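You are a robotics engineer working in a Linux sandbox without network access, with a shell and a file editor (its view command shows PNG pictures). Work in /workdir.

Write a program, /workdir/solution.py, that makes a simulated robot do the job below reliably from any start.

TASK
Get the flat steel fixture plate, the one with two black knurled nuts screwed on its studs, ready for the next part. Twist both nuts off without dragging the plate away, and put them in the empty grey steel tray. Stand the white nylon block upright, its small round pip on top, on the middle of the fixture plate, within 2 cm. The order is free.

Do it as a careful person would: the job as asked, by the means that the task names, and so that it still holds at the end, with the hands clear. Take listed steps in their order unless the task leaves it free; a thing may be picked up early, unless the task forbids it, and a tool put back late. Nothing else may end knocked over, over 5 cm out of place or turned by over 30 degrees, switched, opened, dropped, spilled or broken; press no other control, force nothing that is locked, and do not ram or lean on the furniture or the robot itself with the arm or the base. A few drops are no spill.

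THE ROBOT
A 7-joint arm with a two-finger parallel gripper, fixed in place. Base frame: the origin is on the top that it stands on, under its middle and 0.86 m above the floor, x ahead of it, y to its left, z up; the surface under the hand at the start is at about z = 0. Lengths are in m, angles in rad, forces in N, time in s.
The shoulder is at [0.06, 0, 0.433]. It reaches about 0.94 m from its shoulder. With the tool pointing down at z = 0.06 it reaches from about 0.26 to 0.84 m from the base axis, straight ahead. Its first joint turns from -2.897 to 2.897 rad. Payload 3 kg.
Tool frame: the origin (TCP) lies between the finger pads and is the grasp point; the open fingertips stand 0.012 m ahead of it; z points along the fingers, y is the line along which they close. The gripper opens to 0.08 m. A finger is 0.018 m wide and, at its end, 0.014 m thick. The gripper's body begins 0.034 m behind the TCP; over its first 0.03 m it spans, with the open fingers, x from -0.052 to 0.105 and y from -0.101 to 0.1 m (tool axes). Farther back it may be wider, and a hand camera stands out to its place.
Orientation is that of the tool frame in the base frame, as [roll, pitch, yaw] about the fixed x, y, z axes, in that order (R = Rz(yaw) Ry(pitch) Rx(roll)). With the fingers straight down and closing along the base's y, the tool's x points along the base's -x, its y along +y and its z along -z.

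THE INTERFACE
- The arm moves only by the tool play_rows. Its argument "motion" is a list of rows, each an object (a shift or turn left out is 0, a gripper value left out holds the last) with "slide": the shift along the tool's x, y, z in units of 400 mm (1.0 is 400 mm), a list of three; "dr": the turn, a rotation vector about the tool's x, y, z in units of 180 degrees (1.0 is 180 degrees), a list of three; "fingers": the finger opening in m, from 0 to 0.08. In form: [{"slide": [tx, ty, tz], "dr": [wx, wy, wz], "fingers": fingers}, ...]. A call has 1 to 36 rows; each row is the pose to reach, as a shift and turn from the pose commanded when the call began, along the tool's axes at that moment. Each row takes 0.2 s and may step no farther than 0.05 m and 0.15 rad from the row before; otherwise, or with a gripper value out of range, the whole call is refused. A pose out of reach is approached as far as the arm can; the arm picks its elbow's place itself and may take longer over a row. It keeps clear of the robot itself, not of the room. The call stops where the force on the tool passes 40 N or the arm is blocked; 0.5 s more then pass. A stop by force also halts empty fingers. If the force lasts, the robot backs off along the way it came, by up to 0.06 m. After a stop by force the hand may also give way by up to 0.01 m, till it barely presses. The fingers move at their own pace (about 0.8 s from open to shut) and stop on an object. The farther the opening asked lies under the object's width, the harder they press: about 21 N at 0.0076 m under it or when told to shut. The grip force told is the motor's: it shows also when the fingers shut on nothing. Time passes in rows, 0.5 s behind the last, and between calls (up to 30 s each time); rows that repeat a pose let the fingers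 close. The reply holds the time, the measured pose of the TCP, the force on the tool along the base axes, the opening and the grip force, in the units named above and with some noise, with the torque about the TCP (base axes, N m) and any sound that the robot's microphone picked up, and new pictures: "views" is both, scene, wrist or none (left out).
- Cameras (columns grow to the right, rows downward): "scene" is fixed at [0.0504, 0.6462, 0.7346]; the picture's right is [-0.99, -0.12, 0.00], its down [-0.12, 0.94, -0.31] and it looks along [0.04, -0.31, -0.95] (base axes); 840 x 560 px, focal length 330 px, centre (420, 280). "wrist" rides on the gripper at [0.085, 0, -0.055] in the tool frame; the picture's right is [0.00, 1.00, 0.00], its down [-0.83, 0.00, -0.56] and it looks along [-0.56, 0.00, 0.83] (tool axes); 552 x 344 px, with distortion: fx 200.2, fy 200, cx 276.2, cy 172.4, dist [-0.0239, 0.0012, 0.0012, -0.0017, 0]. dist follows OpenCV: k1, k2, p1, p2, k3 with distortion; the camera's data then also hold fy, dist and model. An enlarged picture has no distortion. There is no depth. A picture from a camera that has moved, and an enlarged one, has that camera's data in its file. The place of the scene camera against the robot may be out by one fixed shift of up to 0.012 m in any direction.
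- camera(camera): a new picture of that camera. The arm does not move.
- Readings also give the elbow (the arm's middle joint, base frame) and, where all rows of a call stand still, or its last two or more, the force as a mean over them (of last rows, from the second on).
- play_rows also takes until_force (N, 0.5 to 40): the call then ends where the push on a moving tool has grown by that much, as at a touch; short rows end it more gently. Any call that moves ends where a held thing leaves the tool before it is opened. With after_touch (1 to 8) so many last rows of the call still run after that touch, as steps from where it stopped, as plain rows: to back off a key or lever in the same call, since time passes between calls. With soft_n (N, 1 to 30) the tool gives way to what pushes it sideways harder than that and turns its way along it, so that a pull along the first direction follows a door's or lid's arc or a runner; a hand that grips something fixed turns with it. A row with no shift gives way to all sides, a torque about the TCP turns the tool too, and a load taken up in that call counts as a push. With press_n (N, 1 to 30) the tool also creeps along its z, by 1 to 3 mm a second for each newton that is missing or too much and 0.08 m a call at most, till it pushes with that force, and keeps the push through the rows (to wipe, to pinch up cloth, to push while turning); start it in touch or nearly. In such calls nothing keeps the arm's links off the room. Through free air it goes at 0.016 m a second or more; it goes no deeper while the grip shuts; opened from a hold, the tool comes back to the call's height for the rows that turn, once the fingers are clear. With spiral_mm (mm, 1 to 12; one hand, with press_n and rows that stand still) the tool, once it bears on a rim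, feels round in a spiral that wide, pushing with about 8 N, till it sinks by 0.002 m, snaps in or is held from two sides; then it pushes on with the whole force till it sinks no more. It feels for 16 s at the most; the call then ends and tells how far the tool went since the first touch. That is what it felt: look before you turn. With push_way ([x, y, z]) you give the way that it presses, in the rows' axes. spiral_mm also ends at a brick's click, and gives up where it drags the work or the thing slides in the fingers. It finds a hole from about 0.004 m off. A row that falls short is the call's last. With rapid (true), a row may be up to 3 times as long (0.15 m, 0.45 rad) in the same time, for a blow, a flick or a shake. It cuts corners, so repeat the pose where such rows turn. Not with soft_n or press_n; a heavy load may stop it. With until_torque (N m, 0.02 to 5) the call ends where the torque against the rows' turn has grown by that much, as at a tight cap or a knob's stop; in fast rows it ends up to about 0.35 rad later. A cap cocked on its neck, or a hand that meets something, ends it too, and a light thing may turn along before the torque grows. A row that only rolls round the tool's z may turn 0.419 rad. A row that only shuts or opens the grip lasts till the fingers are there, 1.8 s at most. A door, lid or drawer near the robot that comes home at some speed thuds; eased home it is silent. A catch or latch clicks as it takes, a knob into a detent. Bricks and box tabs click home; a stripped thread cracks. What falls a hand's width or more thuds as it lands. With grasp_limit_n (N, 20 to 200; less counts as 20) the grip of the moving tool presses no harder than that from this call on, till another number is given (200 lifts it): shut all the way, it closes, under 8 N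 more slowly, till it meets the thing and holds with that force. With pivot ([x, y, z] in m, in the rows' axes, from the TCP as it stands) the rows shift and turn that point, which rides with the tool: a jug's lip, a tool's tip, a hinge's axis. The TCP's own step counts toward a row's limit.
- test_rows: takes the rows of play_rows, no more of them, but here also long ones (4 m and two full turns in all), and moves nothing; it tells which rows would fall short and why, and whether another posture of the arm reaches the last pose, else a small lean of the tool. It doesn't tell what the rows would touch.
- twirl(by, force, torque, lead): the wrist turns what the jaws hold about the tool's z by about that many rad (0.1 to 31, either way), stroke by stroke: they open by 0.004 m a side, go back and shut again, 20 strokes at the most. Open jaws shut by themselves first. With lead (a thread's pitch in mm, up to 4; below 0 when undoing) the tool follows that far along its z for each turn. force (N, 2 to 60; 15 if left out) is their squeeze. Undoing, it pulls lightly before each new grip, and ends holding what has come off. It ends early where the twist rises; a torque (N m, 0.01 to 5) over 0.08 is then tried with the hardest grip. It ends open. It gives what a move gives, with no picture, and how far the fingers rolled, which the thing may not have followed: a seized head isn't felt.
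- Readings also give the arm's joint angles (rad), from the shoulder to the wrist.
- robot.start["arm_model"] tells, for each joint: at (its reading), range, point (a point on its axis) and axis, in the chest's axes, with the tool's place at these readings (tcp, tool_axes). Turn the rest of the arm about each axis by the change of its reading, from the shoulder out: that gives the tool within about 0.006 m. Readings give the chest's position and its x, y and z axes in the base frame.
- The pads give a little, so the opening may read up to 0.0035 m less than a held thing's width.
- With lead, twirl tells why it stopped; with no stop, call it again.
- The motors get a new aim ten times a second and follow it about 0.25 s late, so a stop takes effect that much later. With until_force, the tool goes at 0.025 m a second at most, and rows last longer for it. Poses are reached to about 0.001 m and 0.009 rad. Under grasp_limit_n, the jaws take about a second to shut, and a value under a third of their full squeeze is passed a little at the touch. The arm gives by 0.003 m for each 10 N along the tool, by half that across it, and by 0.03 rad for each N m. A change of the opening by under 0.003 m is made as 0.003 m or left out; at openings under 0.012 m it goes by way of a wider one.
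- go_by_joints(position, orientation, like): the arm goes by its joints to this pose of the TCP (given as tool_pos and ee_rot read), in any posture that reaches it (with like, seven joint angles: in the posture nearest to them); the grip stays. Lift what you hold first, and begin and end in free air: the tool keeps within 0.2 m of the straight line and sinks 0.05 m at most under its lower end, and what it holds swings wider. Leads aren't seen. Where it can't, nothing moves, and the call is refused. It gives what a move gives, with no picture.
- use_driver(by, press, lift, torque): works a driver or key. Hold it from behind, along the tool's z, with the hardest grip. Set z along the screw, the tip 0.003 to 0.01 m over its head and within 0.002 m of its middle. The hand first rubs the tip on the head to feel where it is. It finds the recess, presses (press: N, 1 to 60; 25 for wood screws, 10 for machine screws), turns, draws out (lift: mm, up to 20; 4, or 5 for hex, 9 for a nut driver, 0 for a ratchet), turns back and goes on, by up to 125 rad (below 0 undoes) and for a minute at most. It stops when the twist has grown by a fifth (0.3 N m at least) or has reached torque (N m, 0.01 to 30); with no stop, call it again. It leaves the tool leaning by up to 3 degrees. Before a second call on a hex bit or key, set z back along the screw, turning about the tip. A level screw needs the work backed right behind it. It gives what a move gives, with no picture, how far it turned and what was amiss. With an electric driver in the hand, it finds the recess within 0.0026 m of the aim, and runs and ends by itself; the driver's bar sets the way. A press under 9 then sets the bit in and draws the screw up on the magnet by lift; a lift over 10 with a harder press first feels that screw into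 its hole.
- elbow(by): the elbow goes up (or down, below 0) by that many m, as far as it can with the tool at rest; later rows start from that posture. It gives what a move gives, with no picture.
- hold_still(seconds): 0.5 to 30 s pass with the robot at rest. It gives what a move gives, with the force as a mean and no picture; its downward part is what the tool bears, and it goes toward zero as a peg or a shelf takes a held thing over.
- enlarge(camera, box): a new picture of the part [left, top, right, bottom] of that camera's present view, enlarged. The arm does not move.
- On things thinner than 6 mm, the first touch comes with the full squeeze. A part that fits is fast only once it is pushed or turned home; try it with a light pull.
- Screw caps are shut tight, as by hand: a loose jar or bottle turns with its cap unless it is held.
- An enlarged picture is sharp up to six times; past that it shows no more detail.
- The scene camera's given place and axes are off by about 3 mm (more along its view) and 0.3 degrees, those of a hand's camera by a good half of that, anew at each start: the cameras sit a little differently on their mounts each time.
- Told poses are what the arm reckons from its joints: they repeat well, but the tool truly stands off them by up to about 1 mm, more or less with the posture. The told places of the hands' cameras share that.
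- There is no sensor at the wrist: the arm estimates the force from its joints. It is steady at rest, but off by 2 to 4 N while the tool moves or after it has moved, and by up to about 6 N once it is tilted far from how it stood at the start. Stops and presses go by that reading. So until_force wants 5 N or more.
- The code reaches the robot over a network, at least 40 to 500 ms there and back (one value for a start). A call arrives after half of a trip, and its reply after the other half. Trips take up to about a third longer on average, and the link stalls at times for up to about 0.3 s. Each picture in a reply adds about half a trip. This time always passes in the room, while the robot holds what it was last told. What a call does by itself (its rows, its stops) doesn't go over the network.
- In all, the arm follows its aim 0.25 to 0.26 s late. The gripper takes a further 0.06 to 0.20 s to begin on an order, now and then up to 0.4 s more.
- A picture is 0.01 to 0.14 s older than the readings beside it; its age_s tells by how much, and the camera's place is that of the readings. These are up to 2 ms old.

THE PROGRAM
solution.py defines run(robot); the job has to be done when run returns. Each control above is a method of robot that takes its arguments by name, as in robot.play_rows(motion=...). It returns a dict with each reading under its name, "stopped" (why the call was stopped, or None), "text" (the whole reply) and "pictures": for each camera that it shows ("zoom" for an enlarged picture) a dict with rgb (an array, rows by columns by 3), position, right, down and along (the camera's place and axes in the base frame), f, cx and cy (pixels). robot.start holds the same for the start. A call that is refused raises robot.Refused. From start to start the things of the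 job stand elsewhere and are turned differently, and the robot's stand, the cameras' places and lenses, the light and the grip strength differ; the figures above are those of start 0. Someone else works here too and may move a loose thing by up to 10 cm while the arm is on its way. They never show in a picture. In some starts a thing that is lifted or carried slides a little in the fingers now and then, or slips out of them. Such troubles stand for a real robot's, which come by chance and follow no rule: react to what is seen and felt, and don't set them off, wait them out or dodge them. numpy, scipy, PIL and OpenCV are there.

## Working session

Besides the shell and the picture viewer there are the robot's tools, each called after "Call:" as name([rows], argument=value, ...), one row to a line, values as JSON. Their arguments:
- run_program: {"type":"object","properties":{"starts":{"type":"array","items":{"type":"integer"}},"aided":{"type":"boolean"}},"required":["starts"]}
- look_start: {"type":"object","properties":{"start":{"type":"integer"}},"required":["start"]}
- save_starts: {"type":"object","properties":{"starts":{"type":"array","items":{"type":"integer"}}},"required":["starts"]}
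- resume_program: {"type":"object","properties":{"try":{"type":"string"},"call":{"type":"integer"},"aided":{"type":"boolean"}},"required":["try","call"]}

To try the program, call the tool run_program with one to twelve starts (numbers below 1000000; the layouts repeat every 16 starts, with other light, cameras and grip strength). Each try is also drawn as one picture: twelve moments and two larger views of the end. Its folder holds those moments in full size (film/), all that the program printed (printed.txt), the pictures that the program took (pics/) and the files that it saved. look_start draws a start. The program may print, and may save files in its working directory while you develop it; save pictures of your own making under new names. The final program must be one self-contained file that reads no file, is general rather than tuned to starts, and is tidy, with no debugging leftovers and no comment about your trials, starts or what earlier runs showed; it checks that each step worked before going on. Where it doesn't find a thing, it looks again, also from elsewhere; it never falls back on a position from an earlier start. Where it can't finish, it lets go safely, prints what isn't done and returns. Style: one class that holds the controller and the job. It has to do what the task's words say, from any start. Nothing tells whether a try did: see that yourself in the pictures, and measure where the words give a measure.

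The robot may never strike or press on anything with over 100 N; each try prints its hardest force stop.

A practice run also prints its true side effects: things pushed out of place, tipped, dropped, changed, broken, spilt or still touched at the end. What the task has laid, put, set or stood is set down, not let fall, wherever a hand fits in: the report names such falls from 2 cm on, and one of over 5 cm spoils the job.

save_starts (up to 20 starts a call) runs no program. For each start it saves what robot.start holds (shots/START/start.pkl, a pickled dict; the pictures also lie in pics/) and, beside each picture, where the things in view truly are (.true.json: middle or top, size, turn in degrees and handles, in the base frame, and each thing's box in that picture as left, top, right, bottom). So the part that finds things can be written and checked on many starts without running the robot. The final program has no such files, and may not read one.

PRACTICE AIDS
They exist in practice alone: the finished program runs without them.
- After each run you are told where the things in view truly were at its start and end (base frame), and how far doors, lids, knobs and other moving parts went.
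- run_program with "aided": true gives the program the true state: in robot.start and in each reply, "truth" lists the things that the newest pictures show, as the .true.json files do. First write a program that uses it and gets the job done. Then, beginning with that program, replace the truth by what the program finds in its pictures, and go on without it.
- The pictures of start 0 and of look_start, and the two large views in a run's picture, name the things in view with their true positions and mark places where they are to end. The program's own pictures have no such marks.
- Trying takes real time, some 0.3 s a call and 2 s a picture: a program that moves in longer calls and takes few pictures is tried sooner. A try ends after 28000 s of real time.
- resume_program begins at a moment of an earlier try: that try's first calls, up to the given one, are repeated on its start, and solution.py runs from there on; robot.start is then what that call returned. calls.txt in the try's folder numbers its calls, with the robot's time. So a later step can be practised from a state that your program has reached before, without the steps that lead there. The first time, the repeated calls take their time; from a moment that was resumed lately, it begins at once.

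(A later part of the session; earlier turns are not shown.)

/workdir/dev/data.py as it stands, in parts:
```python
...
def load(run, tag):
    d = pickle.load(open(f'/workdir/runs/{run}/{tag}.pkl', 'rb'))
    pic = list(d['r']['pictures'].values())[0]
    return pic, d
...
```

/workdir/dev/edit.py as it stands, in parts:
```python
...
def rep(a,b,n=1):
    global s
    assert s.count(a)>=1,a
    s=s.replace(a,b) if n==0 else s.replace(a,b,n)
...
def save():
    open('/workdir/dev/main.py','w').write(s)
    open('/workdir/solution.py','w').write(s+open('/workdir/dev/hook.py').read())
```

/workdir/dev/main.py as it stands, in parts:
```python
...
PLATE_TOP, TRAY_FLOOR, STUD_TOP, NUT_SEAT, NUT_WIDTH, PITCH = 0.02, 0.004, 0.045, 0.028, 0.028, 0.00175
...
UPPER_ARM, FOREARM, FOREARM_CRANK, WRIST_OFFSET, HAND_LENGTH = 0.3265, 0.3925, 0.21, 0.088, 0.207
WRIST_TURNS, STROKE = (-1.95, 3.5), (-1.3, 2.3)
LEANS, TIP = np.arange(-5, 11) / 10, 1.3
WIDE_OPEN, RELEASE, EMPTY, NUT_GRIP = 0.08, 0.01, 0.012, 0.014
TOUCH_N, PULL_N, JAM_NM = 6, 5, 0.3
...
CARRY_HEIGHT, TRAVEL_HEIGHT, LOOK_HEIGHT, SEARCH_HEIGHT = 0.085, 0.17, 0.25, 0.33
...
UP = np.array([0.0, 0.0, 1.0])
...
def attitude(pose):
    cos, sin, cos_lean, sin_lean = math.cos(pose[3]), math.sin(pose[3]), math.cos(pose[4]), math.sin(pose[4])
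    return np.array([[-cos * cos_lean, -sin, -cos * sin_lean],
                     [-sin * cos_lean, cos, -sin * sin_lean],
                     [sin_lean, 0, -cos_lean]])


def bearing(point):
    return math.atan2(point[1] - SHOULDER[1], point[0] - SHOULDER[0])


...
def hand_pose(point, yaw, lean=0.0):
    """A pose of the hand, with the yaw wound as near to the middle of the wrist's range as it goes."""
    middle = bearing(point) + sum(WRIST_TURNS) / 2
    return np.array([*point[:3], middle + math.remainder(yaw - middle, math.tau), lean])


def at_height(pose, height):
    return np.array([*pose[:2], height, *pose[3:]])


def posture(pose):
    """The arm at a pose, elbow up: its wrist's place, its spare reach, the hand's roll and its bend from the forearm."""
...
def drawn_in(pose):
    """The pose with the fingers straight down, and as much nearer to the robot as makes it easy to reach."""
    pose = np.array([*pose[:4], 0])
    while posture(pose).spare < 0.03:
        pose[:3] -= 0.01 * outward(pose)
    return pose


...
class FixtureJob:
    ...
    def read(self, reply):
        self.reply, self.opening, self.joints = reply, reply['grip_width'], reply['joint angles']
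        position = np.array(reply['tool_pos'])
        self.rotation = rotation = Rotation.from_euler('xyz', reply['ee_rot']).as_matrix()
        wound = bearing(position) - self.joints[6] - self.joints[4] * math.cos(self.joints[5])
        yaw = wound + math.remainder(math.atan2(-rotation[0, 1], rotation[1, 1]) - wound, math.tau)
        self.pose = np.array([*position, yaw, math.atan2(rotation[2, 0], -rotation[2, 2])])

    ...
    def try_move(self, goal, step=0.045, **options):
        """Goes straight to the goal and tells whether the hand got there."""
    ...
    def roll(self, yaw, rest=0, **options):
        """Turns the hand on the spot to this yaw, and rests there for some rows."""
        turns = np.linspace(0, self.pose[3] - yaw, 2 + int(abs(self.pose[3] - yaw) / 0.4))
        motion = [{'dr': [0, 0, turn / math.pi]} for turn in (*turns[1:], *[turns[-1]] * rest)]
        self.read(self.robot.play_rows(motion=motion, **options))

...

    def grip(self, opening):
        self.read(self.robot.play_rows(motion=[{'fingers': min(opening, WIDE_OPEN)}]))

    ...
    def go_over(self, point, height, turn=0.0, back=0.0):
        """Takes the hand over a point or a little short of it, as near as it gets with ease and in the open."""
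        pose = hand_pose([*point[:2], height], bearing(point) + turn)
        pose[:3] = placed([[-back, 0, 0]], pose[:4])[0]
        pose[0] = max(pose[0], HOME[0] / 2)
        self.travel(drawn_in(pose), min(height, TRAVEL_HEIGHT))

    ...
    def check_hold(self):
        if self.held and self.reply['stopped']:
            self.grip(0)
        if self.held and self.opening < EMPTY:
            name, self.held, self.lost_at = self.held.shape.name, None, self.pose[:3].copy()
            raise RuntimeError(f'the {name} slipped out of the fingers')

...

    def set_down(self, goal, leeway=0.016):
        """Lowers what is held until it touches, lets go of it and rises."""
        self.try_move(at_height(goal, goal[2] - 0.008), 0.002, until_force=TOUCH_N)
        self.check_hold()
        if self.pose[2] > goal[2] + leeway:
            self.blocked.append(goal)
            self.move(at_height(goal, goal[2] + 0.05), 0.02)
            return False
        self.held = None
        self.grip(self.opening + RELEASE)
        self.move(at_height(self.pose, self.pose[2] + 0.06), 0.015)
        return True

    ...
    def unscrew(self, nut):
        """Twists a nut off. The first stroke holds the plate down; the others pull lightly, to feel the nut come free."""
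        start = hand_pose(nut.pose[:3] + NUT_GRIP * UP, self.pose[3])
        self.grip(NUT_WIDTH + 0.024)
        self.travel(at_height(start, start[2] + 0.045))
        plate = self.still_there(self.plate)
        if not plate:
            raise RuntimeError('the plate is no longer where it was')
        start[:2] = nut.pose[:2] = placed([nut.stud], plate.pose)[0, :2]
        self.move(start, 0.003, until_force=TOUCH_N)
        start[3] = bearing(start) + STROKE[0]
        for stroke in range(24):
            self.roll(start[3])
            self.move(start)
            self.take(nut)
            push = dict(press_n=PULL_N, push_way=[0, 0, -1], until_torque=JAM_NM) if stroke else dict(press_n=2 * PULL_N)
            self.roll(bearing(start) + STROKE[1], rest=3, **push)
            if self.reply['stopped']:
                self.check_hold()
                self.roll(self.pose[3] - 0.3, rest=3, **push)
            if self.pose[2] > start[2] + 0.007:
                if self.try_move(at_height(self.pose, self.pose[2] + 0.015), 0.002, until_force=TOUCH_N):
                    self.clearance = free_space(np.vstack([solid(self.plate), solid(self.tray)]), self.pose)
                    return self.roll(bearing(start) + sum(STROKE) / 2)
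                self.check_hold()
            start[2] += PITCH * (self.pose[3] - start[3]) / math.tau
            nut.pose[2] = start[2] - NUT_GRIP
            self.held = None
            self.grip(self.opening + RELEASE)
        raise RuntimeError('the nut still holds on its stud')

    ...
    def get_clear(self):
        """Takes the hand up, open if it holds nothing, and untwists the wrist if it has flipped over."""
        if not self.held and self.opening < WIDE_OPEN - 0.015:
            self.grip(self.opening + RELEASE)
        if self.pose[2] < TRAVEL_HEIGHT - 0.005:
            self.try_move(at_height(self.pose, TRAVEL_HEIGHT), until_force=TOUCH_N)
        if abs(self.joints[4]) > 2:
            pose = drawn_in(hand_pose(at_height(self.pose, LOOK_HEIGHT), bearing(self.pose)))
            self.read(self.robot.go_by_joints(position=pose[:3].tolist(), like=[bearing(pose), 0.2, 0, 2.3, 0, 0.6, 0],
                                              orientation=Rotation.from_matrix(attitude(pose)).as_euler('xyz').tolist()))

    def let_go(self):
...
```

```bash
cd /workdir; ls runs | tail -30; cat dev/hook.py; cat dev/L.sh; cat dev/e5.py
```

```text
005_start4
005_start44
005_start5
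005_start9
006_start15
012_start0
012_start44
012_start7
013_start208
013_start210
013_start212
013_start213
013_start215
013_start216
013_start217
013_start219
013_start220
013_start223
014_start216
015_start216
016_start213
016_start215
016_start219
016_start223
016_start225
016_start227
016_start230
016_start234
016_start237
016_start238


# ======== development logging ========
import pickle, traceback, time as _time
_LOG = open('log.txt', 'w')
def _log(*a):
    print(*a, file=_LOG, flush=True)
def _fmt(x):
    if isinstance(x, Record) and hasattr(x, 'shape') and hasattr(x, 'pose'):
        nm = [k for k, s in globals().items() if s is x.shape][0]
        return f"{nm}{np.round(x.pose, 4).tolist()}" + (f" s{x.score:.2f}/{x.weakest:.2f} seen{x.seen:.2f} w{x.warmth:.2f} sp{x.spread:.2f}" if hasattr(x, 'score') else '') + (f' pip{np.round(x.pip,1).tolist()}' if hasattr(x,'pip') and x.pip[2]<.9 else '')
    if isinstance(x, Record): return 'rec'
    if isinstance(x, np.ndarray): return str(np.round(x, 4).tolist()) if x.size < 9 else 'arr'
    if isinstance(x, (list, tuple)): return '[' + '; '.join(_fmt(y) for y in x[:5]) + ']'
    if callable(x): return 'fn'
    if isinstance(x, float): return f'{x:.4f}'
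    return str(x)
_depth = [0]; _nv = [0]
def _wrap(name, entry=False):
    f = getattr(FixtureJob, name)
    def g(self, *a, **k):
        if entry: _log(' ' * _depth[0] + f'> {name}', _fmt(a[:2]), 't', self.reply['clock'])
        _depth[0] += 1
        try:
            r = f(self, *a, **k)
        except Exception as e:
            _depth[0] -= 1
            if entry: _log(' ' * _depth[0] + f'! {name}', repr(e))
            raise
        _depth[0] -= 1
        if r is not None or not entry: _log(' ' * _depth[0] + f'< {name}', _fmt(r))
        return r
    setattr(FixtureJob, name, g)
for _n in ('find', 'unscrew', 'store_nut', 'stand_block', 'pick_up', 'set_down', 'get_clear', 'calibrate', 'leave_start', 'take_next', 'lay_aside', 'look_at_block', 'carry', 'scan', 'take', 'stand_up', 'find_stray_nut', 'survey'):
    if hasattr(FixtureJob, _n): _wrap(_n, True)
for _n in ('spot', 'look_again', 'still_there', 'nuts_on_studs', 'nuts_in_tray', 'choose'):
    if hasattr(FixtureJob, _n): _wrap(_n)
_read0 = FixtureJob.read
def _read(self, reply):
    _read0(self, reply)
    if reply.get('stopped') or reply.get('sound') or 'strokes' in reply:
        _log(' ' * _depth[0] + '  STOP', reply['clock'], _fmt(self.pose), 'w', self.opening, 'F', reply['wrist_force'], str(reply['stopped'])[:90], reply.get('sound'), reply.get('fingers rolled'))
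    _TRAIL.append((reply['clock'], self.pose.copy(), self.opening, reply['wrist_force'], reply['joint angles'], reply['text'] if reply.get('stopped') else ''))
_TRAIL = []
FixtureJob.read = _read
_roll0 = FixtureJob.roll
def _roll(self, yaw, rest=0, **k):
    _roll0(self, yaw, rest, **k)
    if rest: _log(' ' * _depth[0] + '  roll', self.reply['clock'], _fmt(self.pose), self.reply['wrist_force'], self.reply['torque'][2], np.round(self.joints, 1).tolist())
FixtureJob.roll = _roll
_view0 = FixtureJob.view
_make0 = make_view
def make_view(picture, in_the_way, shift):
    pickle.dump((picture, in_the_way, shift), open(f'v{_nv[0]:03d}.pkl', 'wb'))
    v = _make0(picture, in_the_way, shift); v.n = _nv[0]; _nv[0] += 1
    return v
def _view(self, *a, **k):
    v = _view0(self, *a, **k)
    _log(' ' * _depth[0] + f'  v{v.n}', _fmt(self.pose))
    return v
FixtureJob.view = _view
_fit0 = fit; _FITS = []
def fit(views, shape, pose, *a, **k):
    r = _fit0(views, shape, pose, *a, **k)
    _FITS.append(([v.n for v in views], [k for k, s in globals().items() if s is shape][0], r.pose.copy(), r.score, r.weakest, r.seen, r.warmth, r.spread))
    return r
def run(robot):
    job = FixtureJob(robot); t0 = _time.process_time()
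    try:
        job.run()
    except Exception:
        _log(traceback.format_exc()); print(traceback.format_exc()[-400:])
    _log('camera_error', _fmt(job.camera_error), 'cpu', round(_time.process_time() - t0), 'clock', job.reply['clock'])
    pickle.dump((_FITS, _TRAIL), open('fits.pkl', 'wb'))
STEPS = 14
#!/bin/bash
grep -v "^ *v[0-9]\|< spot\|survey\|next_step True" /workdir/runs/$1/log.txt | sed 's/ seen[0-9.]* w[-0-9.]* sp[0-9.]*//g; s/the force on the tool changed.*/TOUCH/' | cut -c1-${2:-140}

def run(robot):
    job = FixtureJob.__new__(FixtureJob); job.robot = robot; job.held = None
    job.read(robot.start)
    out = open('log.txt', 'w')
    def st(tag, truth=False):
        r = job.reply
        s = f"{tag} t{r['clock']} p{np.round(job.pose,4).tolist()} w{job.opening} F{r['wrist_force']} T{r['torque']} q{np.round(r['joint angles'],2).tolist()} {r['stopped']} {r.get('sound')}"
        if truth:
            tr = robot.camera(camera='wrist')['truth']
            s += ' ' + str([(t['centre'], t['yaw'], t['tilt']) for t in tr if 'nut' in t['name'] or 'plate' in t['name']])
        print(s, file=out, flush=True)
    def roll(angle, **k):
        n = math.ceil(abs(angle) / 0.4)
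        job.read(robot.play_rows(motion=[{'dr': [0, 0, -angle * i / n / math.pi]} for i in range(1, n + 1)], **k))
    st('start', True)
    xy = job.pose[:2].copy(); z = job.pose[2]
    job.try_move(np.array([*xy, z, 3.5, 0])); st('pre')
    for stroke in range(4):
        job.grip(0.038); st('open')
        roll(-0.7 - job.pose[3]); st('back')
        job.try_move(np.array([*xy, z, -0.7, 0])); st('centre')
        job.read(robot.play_rows(motion=[{'fingers': 0}], grasp_limit_n=25)); st('shut')
        roll(4.2, press_n=5, push_way=[0, 0, -1], until_torque=0.3); st('turn', True)
        print(job.reply['text'][-300:], file=out)
        z += 4.2 / math.tau * 0.00175
        if job.pose[2] > z + 0.008: break
```

```bash
cd /workdir; ls runs/016_start223; python3 - <<'E'
import pickle,numpy as np,sys
sys.path.insert(0,'dev')
np.set_printoptions(precision=2,suppress=True,linewidth=200)
import main
import __main__
try:
    fits,trail=pickle.load(open('runs/016_start223/fits.pkl','rb'))
except Exception as e:
    print(e)
for i,t in enumerate(trail):
    print(i,round(t[0],1),np.round(t[1],3),np.round(t[4],2))
E
```

```text
calls.txt
film
film.png
fits.pkl
log.txt
pics
printed.txt
solution.py
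v000.pkl
v001.pkl
v002.pkl
v003.pkl
v004.pkl
v005.pkl
v006.pkl
v007.pkl
v008.pkl
v009.pkl
v010.pkl
v011.pkl
v012.pkl
v013.pkl
v014.pkl
v015.pkl
v016.pkl
v017.pkl
v018.pkl
v019.pkl
v020.pkl
v021.pkl
v022.pkl
0 0.0 [ 0.49  0.2   0.25 -0.    0.  ] [ 0.39  0.1   0.04  2.47 -0.01  0.57  0.44]
1 5.9 [ 0.42  0.22  0.36 -0.    0.  ] [ 0.44 -0.28  0.1   2.58  0.04  0.85  0.52]
2 7.6 [0.42 0.22 0.33 0.55 0.  ] [ 0.51 -0.22  0.04  2.6   0.01  0.76 -0.02]
3 11.7 [ 0.42  0.22  0.33  2.05 -0.  ] [ 0.66 -0.23 -0.11  2.61 -0.04  0.75 -1.47]
4 16.0 [0.42 0.22 0.33 3.65 0.  ] [ 0.83 -0.23 -0.29  2.61 -0.09  0.76 -3.03]
5 21.1 [0.42 0.11 0.25 1.51 0.  ] [ 0.45 -0.15 -0.17  2.8  -0.06  0.49 -1.18]
6 25.4 [ 0.42 -0.    0.17 -0.6   0.  ] [ 0.25  0.12 -0.22  2.83  0.16  0.2   0.48]
7 29.2 [0.42 0.   0.17 1.04 0.01] [-0.02  0.12  0.01  2.83 -0.04  0.2  -1.  ]
8 32.6 [0.42 0.   0.17 2.54 0.  ] [-0.21  0.11  0.18  2.84 -0.11  0.19 -2.46]
9 38.0 [ 0.42 -0.    0.33 -0.01 -0.  ] [-0.38 -0.46  0.4   2.79  0.24  0.79 -0.18]
10 41.0 [ 0.67 -0.    0.25 -0.    0.01] [-0.37  0.46  0.39  1.98 -0.25  0.76  0.17]
11 44.2 [ 0.66  0.05  0.2  -1.3  -0.  ] [-0.08  0.5   0.16  2.04 -0.13  0.61  1.47]
12 48.7 [ 0.63 -0.04  0.2   0.8  -0.  ] [-0.6   0.51  0.52  2.12 -0.43  0.62 -0.58]
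13 53.3 [ 0.72 -0.01  0.2   2.9  -0.01] [-0.74  0.87  0.84  1.73 -0.79  0.92 -2.46]
14 59.7 [ 0.42 -0.    0.17  1.57  0.  ] [-0.93  0.18  0.78  2.81 -0.59  0.23 -1.15]
15 61.3 [ 0.42 -0.    0.17  1.57  0.  ] [-0.93  0.18  0.78  2.81 -0.59  0.23 -1.16]
16 62.2 [ 0.46 -0.    0.17  1.57  0.  ] [-0.87  0.27  0.74  2.68 -0.61  0.32 -1.13]
17 63.3 [0.46 0.   0.09 1.57 0.  ] [-0.53  0.54  0.32  2.53 -1.08  0.18 -0.75]
18 67.2 [ 0.46 -0.    0.04  1.57  0.  ] [-0.39  0.68  0.17  2.43 -1.24  0.11 -0.59]
19 69.6 [ 0.46 -0.    0.04 -1.3   0.  ] [-0.01  0.64 -0.    2.57 -0.05 -0.06  1.34]
20 70.5 [ 0.46 -0.    0.04 -1.3  -0.  ] [-0.    0.64 -0.01  2.57 -0.05 -0.06  1.34]
21 71.8 [ 0.46 -0.    0.04 -1.3  -0.  ] [-0.    0.64 -0.01  2.57 -0.05 -0.06  1.34]
22 75.6 [ 0.46  0.    0.04  2.3  -0.  ] [-0.47  0.69  0.24  2.43 -1.3   0.15 -1.29]
23 77.5 [ 0.46  0.    0.04  2.3  -0.  ] [-0.47  0.69  0.24  2.43 -1.3   0.15 -1.28]
24 80.0 [ 0.46 -0.    0.04 -1.3  -0.  ] [ 0.01  0.65  0.01  2.57  0.08 -0.08  1.24]
25 80.8 [ 0.46 -0.    0.04 -1.3  -0.  ] [ 0.01  0.64  0.01  2.57  0.07 -0.06  1.24]
26 81.9 [ 0.46 -0.    0.04 -1.3  -0.  ] [ 0.01  0.64  0.01  2.57  0.07 -0.06  1.24]
27 86.7 [ 0.46 -0.    0.04  2.3  -0.  ] [-0.45  0.68  0.22  2.43 -1.28  0.14 -1.3 ]
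28 88.6 [ 0.46 -0.    0.04  2.3  -0.  ] [-0.45  0.68  0.22  2.43 -1.28  0.14 -1.3 ]
29 91.1 [ 0.46  0.    0.05 -1.31  0.01] [ 0.01  0.63  0.02  2.57  0.17 -0.05  1.17]
30 91.9 [ 0.46  0.    0.04 -1.29  0.  ] [ 0.01  0.63  0.02  2.57  0.16 -0.06  1.16]
31 93.2 [ 0.46  0.    0.04 -1.28  0.  ] [ 0.01  0.63  0.02  2.57  0.16 -0.06  1.16]
32 97.0 [ 0.46 -0.    0.04  2.3  -0.  ] [-0.42  0.67  0.2   2.44 -1.25  0.13 -1.32]
33 98.1 [ 0.46 -0.    0.05  2.3   0.  ] [-0.42  0.67  0.2   2.44 -1.24  0.13 -1.32]
34 100.7 [ 0.46 -0.    0.05 -1.3  -0.  ] [ 0.03  0.63  0.02  2.57  0.24 -0.06  1.11]
35 101.6 [ 0.46 -0.    0.04 -1.3   0.01] [ 0.02  0.63  0.03  2.57  0.23 -0.05  1.11]
36 102.7 [ 0.46 -0.    0.04 -1.3   0.  ] [ 0.02  0.63  0.03  2.57  0.23 -0.05  1.11]
37 108.0 [ 0.46  0.    0.05  2.3  -0.  ] [-0.4   0.67  0.18  2.44 -1.22  0.12 -1.34]
38 109.1 [ 0.46  0.    0.05  2.3  -0.  ] [-0.41  0.66  0.19  2.44 -1.22  0.12 -1.34]
39 111.8 [ 0.46  0.    0.05 -1.31  0.01] [ 0.03  0.62  0.03  2.57  0.29 -0.04  1.07]
40 112.7 [ 0.46 -0.    0.05 -1.29  0.  ] [ 0.03  0.62  0.03  2.57  0.28 -0.06  1.06]
41 113.9 [ 0.46 -0.    0.05 -1.29  0.  ] [ 0.03  0.62  0.03  2.57  0.29 -0.06  1.06]
42 117.7 [ 0.46 -0.    0.05  2.3   0.  ] [-0.38  0.66  0.16  2.45 -1.2   0.11 -1.35]
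43 118.8 [ 0.46 -0.    0.05  2.3   0.  ] [-0.39  0.65  0.17  2.45 -1.2   0.11 -1.35]
44 121.3 [ 0.46 -0.    0.05 -1.31 -0.  ] [ 0.04  0.62  0.03  2.57  0.34 -0.06  1.03]
45 122.2 [ 0.46 -0.    0.05 -1.29  0.  ] [ 0.04  0.62  0.02  2.56  0.33 -0.04  1.02]
46 123.4 [ 0.46 -0.    0.05 -1.29  0.  ] [ 0.04  0.62  0.02  2.56  0.33 -0.04  1.02]
47 127.2 [ 0.46 -0.    0.05  2.3   0.  ] [-0.38  0.65  0.16  2.45 -1.18  0.11 -1.36]
48 128.3 [ 0.46 -0.    0.05  2.3   0.  ] [-0.38  0.65  0.17  2.46 -1.18  0.11 -1.37]
49 130.8 [ 0.46  0.    0.05 -1.31  0.  ] [ 0.04  0.61  0.03  2.57  0.36 -0.04  1.01]
50 131.7 [ 0.46 -0.    0.05 -1.3  -0.01] [ 0.06  0.62  0.02  2.56  0.36 -0.04  1.01]
51 132.7 [ 0.46 -0.    0.05 -1.29 -0.01] [ 0.06  0.62  0.02  2.56  0.36 -0.04  1.01]
52 136.5 [ 0.46 -0.    0.05  2.31  0.  ] [-0.36  0.65  0.15  2.46 -1.17  0.1  -1.39]
53 138.0 [ 0.46 -0.    0.05  2.31  0.  ] [-0.36  0.65  0.15  2.46 -1.17  0.1  -1.39]
54 140.8 [ 0.46 -0.    0.05 -1.32 -0.  ] [ 0.07  0.62  0.02  2.56  0.4  -0.04  1.  ]
55 141.6 [ 0.46  0.    0.05 -1.3  -0.  ] [ 0.07  0.62  0.02  2.56  0.39 -0.04  0.99]
56 143.1 [ 0.46 -0.    0.05 -1.3   0.01] [ 0.05  0.62  0.03  2.56  0.39 -0.04  0.98]
57 146.9 [0.46 0.   0.05 2.31 0.  ] [-0.35  0.65  0.14  2.46 -1.16  0.09 -1.39]
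58 148.4 [0.46 0.   0.05 2.31 0.  ] [-0.35  0.65  0.14  2.46 -1.16  0.09 -1.39]
59 151.2 [ 0.46  0.    0.05 -1.31 -0.  ] [ 0.07  0.61  0.02  2.56  0.42 -0.03  0.97]
60 152.1 [ 0.46 -0.    0.05 -1.29  0.  ] [ 0.04  0.62  0.04  2.57  0.41 -0.05  0.96]
61 153.2 [ 0.46 -0.    0.05 -1.29  0.  ] [ 0.04  0.62  0.04  2.57  0.41 -0.05  0.96]
62 157.0 [0.46 0.   0.05 2.3  0.  ] [-0.35  0.64  0.14  2.47 -1.14  0.09 -1.39]
63 158.5 [0.46 0.   0.05 2.3  0.  ] [-0.35  0.64  0.14  2.47 -1.14  0.09 -1.39]
64 161.0 [ 0.46 -0.    0.05 -1.31  0.01] [ 0.04  0.61  0.04  2.57  0.44 -0.04  0.95]
65 161.8 [ 0.46 -0.    0.05 -1.3  -0.  ] [ 0.07  0.61  0.02  2.56  0.44 -0.03  0.95]
66 163.1 [ 0.46 -0.    0.05 -1.29 -0.  ] [ 0.07  0.61  0.02  2.56  0.43 -0.03  0.95]
67 166.9 [ 0.46 -0.    0.05  2.3   0.  ] [-0.35  0.64  0.14  2.47 -1.13  0.09 -1.41]
68 168.6 [ 0.46 -0.    0.05  2.3   0.  ] [-0.34  0.64  0.13  2.47 -1.13  0.09 -1.41]
69 171.3 [ 0.46 -0.    0.05 -1.31  0.  ] [ 0.07  0.61  0.03  2.56  0.46 -0.04  0.95]
70 172.2 [ 0.46 -0.    0.05 -1.29  0.  ] [ 0.07  0.61  0.02  2.56  0.44 -0.02  0.93]
71 173.4 [ 0.46 -0.    0.05 -1.29  0.  ] [ 0.06  0.61  0.03  2.57  0.45 -0.04  0.93]
72 179.3 [ 0.46 -0.    0.07  2.3   0.  ] [-0.39  0.59  0.19  2.5  -1.07  0.13 -1.47]
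73 181.6 [ 0.46 -0.    0.08  2.3   0.  ] [-0.44  0.54  0.24  2.54 -1.02  0.15 -1.52]
74 183.5 [ 0.46 -0.    0.08  0.51  0.01] [-0.1   0.5   0.02  2.61 -0.39  0.04 -0.2 ]
75 189.0 [0.6  0.   0.09 3.13 0.  ] [-0.68  0.8   0.59  2.12 -0.95  0.5  -2.5 ]
76 193.8 [ 0.6  -0.    0.05  3.14  0.  ] [-0.62  0.88  0.51  2.06 -1.01  0.46 -2.46]
77 197.6 [ 0.6  -0.    0.02  3.13  0.  ] [-0.58  0.95  0.47  2.02 -1.04  0.44 -2.43]
78 198.5 [ 0.6  -0.    0.02  3.13  0.  ] [-0.58  0.94  0.47  2.02 -1.04  0.44 -2.43]
79 199.5 [ 0.6  -0.    0.02  3.13  0.  ] [-0.58  0.94  0.47  2.02 -1.04  0.44 -2.43]
80 201.0 [0.6  0.   0.08 3.13 0.  ] [-0.66  0.8   0.57  2.12 -0.95  0.5  -2.49]
81 202.1 [0.6  0.   0.17 3.13 0.  ] [-0.81  0.61  0.76  2.21 -0.76  0.61 -2.61]
82 205.7 [ 0.64 -0.    0.21  1.51 -0.  ] [-0.53  0.48  0.52  2.11 -0.39  0.65 -1.25]
83 209.0 [ 0.67  0.    0.25  0.   -0.  ] [-0.28  0.43  0.29  2.   -0.18  0.74  0.12]
84 212.1 [ 0.66  0.05  0.2  -1.3  -0.  ] [ 0.04  0.49  0.04  2.04 -0.04  0.62  1.41]
85 216.7 [ 0.63 -0.04  0.2   0.81 -0.01] [-0.49  0.48  0.42  2.12 -0.34  0.6  -0.64]
86 221.3 [ 0.72 -0.01  0.2   2.9   0.  ] [-0.68  0.82  0.76  1.74 -0.72  0.88 -2.5 ]
87 227.7 [ 0.42  0.    0.17  1.57 -0.  ] [-0.8   0.15  0.69  2.82 -0.43  0.22 -1.26]
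88 229.1 [ 0.42  0.    0.17  1.57 -0.  ] [-0.8   0.15  0.69  2.82 -0.42  0.23 -1.27]
89 230.2 [ 0.38 -0.    0.17  1.57  0.01] [-0.84  0.06  0.74  2.95 -0.35  0.14 -1.32]
90 231.6 [ 0.38 -0.    0.09  1.57  0.  ] [-0.22  0.47 -0.05  2.68 -1.42 -0.02 -0.42]
91 235.5 [ 0.38 -0.    0.04  1.57  0.  ] [-0.28  0.65  0.01  2.49 -1.9   0.01  0.06]
92 238.7 [ 0.38 -0.    0.04 -1.22  0.  ] [-1.9   1.72  0.97  2.68 -2.18  1.46  2.08]
93 239.5 [ 0.38 -0.    0.04 -1.22  0.01] [-1.91  1.72  0.97  2.68 -2.18  1.44  2.07]
94 240.6 [ 0.38 -0.    0.04 -1.22  0.01] [-1.91  1.72  0.97  2.68 -2.18  1.44  2.07]
95 245.5 [ 0.38 -0.01  0.15 -1.21  0.01] [-1.97  1.72  1.28  2.82 -1.88  1.61  2.08]
96 246.4 [ 0.38 -0.01  0.16 -1.21  0.01] [-1.97  1.72  1.33  2.83 -1.83  1.63  2.07]
97 247.5 [ 0.38 -0.01  0.16 -1.21  0.01] [-1.97  1.72  1.33  2.83 -1.83  1.63  2.07]
98 248.4 [ 0.38 -0.01  0.17 -1.21  0.01] [-1.97  1.72  1.33  2.83 -1.83  1.63  2.07]
99 249.3 [ 0.38 -0.01  0.17 -1.21  0.01] [-1.97  1.72  1.33  2.83 -1.83  1.63  2.07]
100 250.2 [ 0.38 -0.01  0.17 -1.21  0.01] [-1.97  1.72  1.33  2.83 -1.83  1.63  2.07]
101 251.0 [ 0.38 -0.01  0.17 -1.21  0.01] [-1.97  1.72  1.33  2.83 -1.83  1.63  2.07]
102 251.9 [ 0.38 -0.01  0.17 -1.21  0.01] [-1.97  1.72  1.33  2.83 -1.83  1.63  2.07]
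103 252.8 [ 0.38 -0.01  0.17 -1.21  0.01] [-1.97  1.72  1.33  2.83 -1.83  1.63  2.07]
104 253.7 [ 0.38 -0.01  0.17 -1.21  0.01] [-1.97  1.72  1.33  2.83 -1.83  1.63  2.07]
105 254.5 [ 0.38 -0.01  0.17 -1.21  0.01] [-1.97  1.72  1.33  2.83 -1.83  1.63  2.07]
106 255.4 [ 0.38 -0.01  0.17 -1.21  0.01] [-1.97  1.72  1.33  2.83 -1.83  1.63  2.07]
107 256.3 [ 0.38 -0.01  0.17 -1.21  0.01] [-1.97  1.72  1.33  2.83 -1.83  1.63  2.07]
108 257.2 [ 0.38 -0.01  0.17 -1.21  0.01] [-1.97  1.72  1.33  2.83 -1.83  1.63  2.07]
109 258.1 [ 0.38 -0.01  0.17 -1.21  0.01] [-1.97  1.72  1.33  2.83 -1.83  1.63  2.07]
110 258.9 [ 0.38 -0.01  0.17 -1.21  0.01] [-1.97  1.72  1.33  2.83 -1.83  1.63  2.07]
111 259.8 [ 0.38 -0.01  0.17 -1.21  0.01] [-1.97  1.72  1.33  2.83 -1.83  1.63  2.07]
112 260.7 [ 0.38 -0.01  0.17 -1.21  0.01] [-1.97  1.72  1.33  2.83 -1.83  1.63  2.07]
113 261.6 [ 0.38 -0.01  0.17 -1.21  0.01] [-1.97  1.72  1.33  2.83 -1.83  1.63  2.07]
114 262.4 [ 0.38 -0.01  0.17 -1.21  0.01] [-1.97  1.72  1.33  2.83 -1.83  1.63  2.07]
115 263.3 [ 0.38 -0.01  0.17 -1.21  0.01] [-1.97  1.72  1.33  2.83 -1.83  1.63  2.07]
116 264.2 [ 0.38 -0.01  0.17 -1.21  0.01] [-1.97  1.72  1.33  2.83 -1.83  1.63  2.07]
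117 265.1 [ 0.38 -0.01  0.17 -1.21  0.01] [-1.97  1.72  1.33  2.83 -1.83  1.63  2.07]
118 266.0 [ 0.38 -0.01  0.17 -1.21  0.01] [-1.97  1.72  1.33  2.83 -1.83  1.63  2.07]
119 266.9 [ 0.38 -0.01  0.17 -1.21  0.01] [-1.97  1.72  1.33  2.83 -1.83  1.63  2.07]
```

```bash
cd /workdir/dev; cat edit.py; python3 - <<'E'
from edit import *
rep('''    def grip(self, opening):
''','''    def unwind(self):
        """Brings the elbow up and the wrist to the middle of its range, with the hand upright and in the open."""
        pose = drawn_in(hand_pose(at_height(self.pose, max(self.pose[2], TRAVEL_HEIGHT)), bearing(self.pose) + MID_TURN))
        angles = Rotation.from_matrix(attitude(pose)).as_euler('xyz')
        self.read(self.robot.go_by_joints(position=pose[:3].tolist(), orientation=angles.tolist(),
                                          like=[bearing(pose), 0.2, 0, 2.6, 0, 0.3, -MID_TURN]))
        self.check_hold()

    def grip(self, opening):
''')
rep("WRIST_TURNS, STROKE = (-1.95, 3.5), (-1.3, 2.3)","WRIST_TURNS, MID_TURN, HALF_STROKE = (-1.95, 3.5), 0.5, 1.8")
rep('''        start = hand_pose(nut.pose[:3] + NUT_GRIP * UP, self.pose[3])
        self.grip(NUT_WIDTH + 0.024)
''','''        start, middle = hand_pose(nut.pose[:3] + NUT_GRIP * UP, self.pose[3]), bearing(nut.pose) + MID_TURN
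        if posture(start).bend < 0.15:
            self.go_over(start, TRAVEL_HEIGHT, MID_TURN)
            self.unwind()
            start[3] = middle
        self.grip(NUT_WIDTH + 0.024)
''')
rep("start[3] = bearing(start) + STROKE[0]","start[3] = middle - HALF_STROKE")
rep("self.roll(bearing(start) + STROKE[1], rest=3, **push)","self.roll(middle + HALF_STROKE, rest=3, **push)")
rep("return self.roll(bearing(start) + sum(STROKE) / 2)","return self.roll(middle)")
rep('''        if abs(self.joints[4]) > 2:
            pose = drawn_in(hand_pose(at_height(self.pose, LOOK_HEIGHT), bearing(self.pose)))
            self.read(self.robot.go_by_joints(position=pose[:3].tolist(), like=[bearing(pose), 0.2, 0, 2.3, 0, 0.6, 0],
                                              orientation=Rotation.from_matrix(attitude(pose)).as_euler('xyz').tolist()))
''','''        if max(abs(self.joints[2]), abs(self.joints[4])) > 1.1 and self.pose[2] > CARRY_HEIGHT + 0.04:
            self.unwind()
''')
rep("and untwists the wrist if it has flipped over.","and unwinds the arm if it has become twisted.")
rep('''        self.try_move(at_height(goal, goal[2] - 0.008), 0.002, until_force=TOUCH_N)
        self.check_hold()
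''','''        for _ in range(2):
            self.try_move(at_height(goal, goal[2] - 0.008), 0.002, until_force=TOUCH_N)
            self.check_hold()
            if self.pose[2] < goal[2] + 0.002:
                break
''')
rep("def set_down(self, goal, leeway=0.016):","def set_down(self, goal):")
rep("goal[2] + leeway:","goal[2] + 0.016:")
save()
E
grep -n "STROKE" main.py; sed -i "s/'find_stray_nut', 'survey')/'find_stray_nut', 'survey', 'unwind')/" hook.py; cat main.py hook.py > ../solution.py; python3 -c "import ast;ast.parse(open('../solution.py').read())"
python3 - <<'E'
import sys; sys.path.insert(0,'/workdir/dev')
from main import *
for r in (.38,.42,.46,.5,.53,.57,.61,.71):
    print(r, round(posture(np.array([r,0,.042,.5,0])).bend,2))
E
```

```text
"""helpers for editing main.py: from edit import *; rep/method/func; save()"""
import re
s=open('/workdir/dev/main.py').read()
def rep(a,b,n=1):
    global s
    assert s.count(a)>=1,a
    s=s.replace(a,b) if n==0 else s.replace(a,b,n)
def method(name,new):
    global s
    m=re.search(r'^    def '+name+r'\(.*?(?=^    def |^    # ---- |^\ndef )',s,re.S|re.M); assert m,name
    s=s[:m.start()]+new.lstrip('\n')+('\n' if new.strip() else '')+s[m.end():]
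def func(name,new):
    global s
    m=re.search(r'^def '+name+r'\(.*?(?=^def |^class )',s,re.S|re.M); assert m,name
    s=s[:m.start()]+new.lstrip('\n')+('\n\n' if new.strip() else '')+s[m.end():]
def save():
    open('/workdir/dev/main.py','w').write(s)
    open('/workdir/solution.py','w').write(s+open('/workdir/dev/hook.py').read())
44:WRIST_TURNS, MID_TURN, HALF_STROKE = (-1.95, 3.5), 0.5, 1.8
712:        start[3] = middle - HALF_STROKE
718:            self.roll(middle + HALF_STROKE, rest=3, **push)
0.38 -0.26
0.42 -0.16
0.46 -0.06
0.5 0.03
0.53 0.09
0.57 0.18
0.61 0.26
0.71 0.48
```

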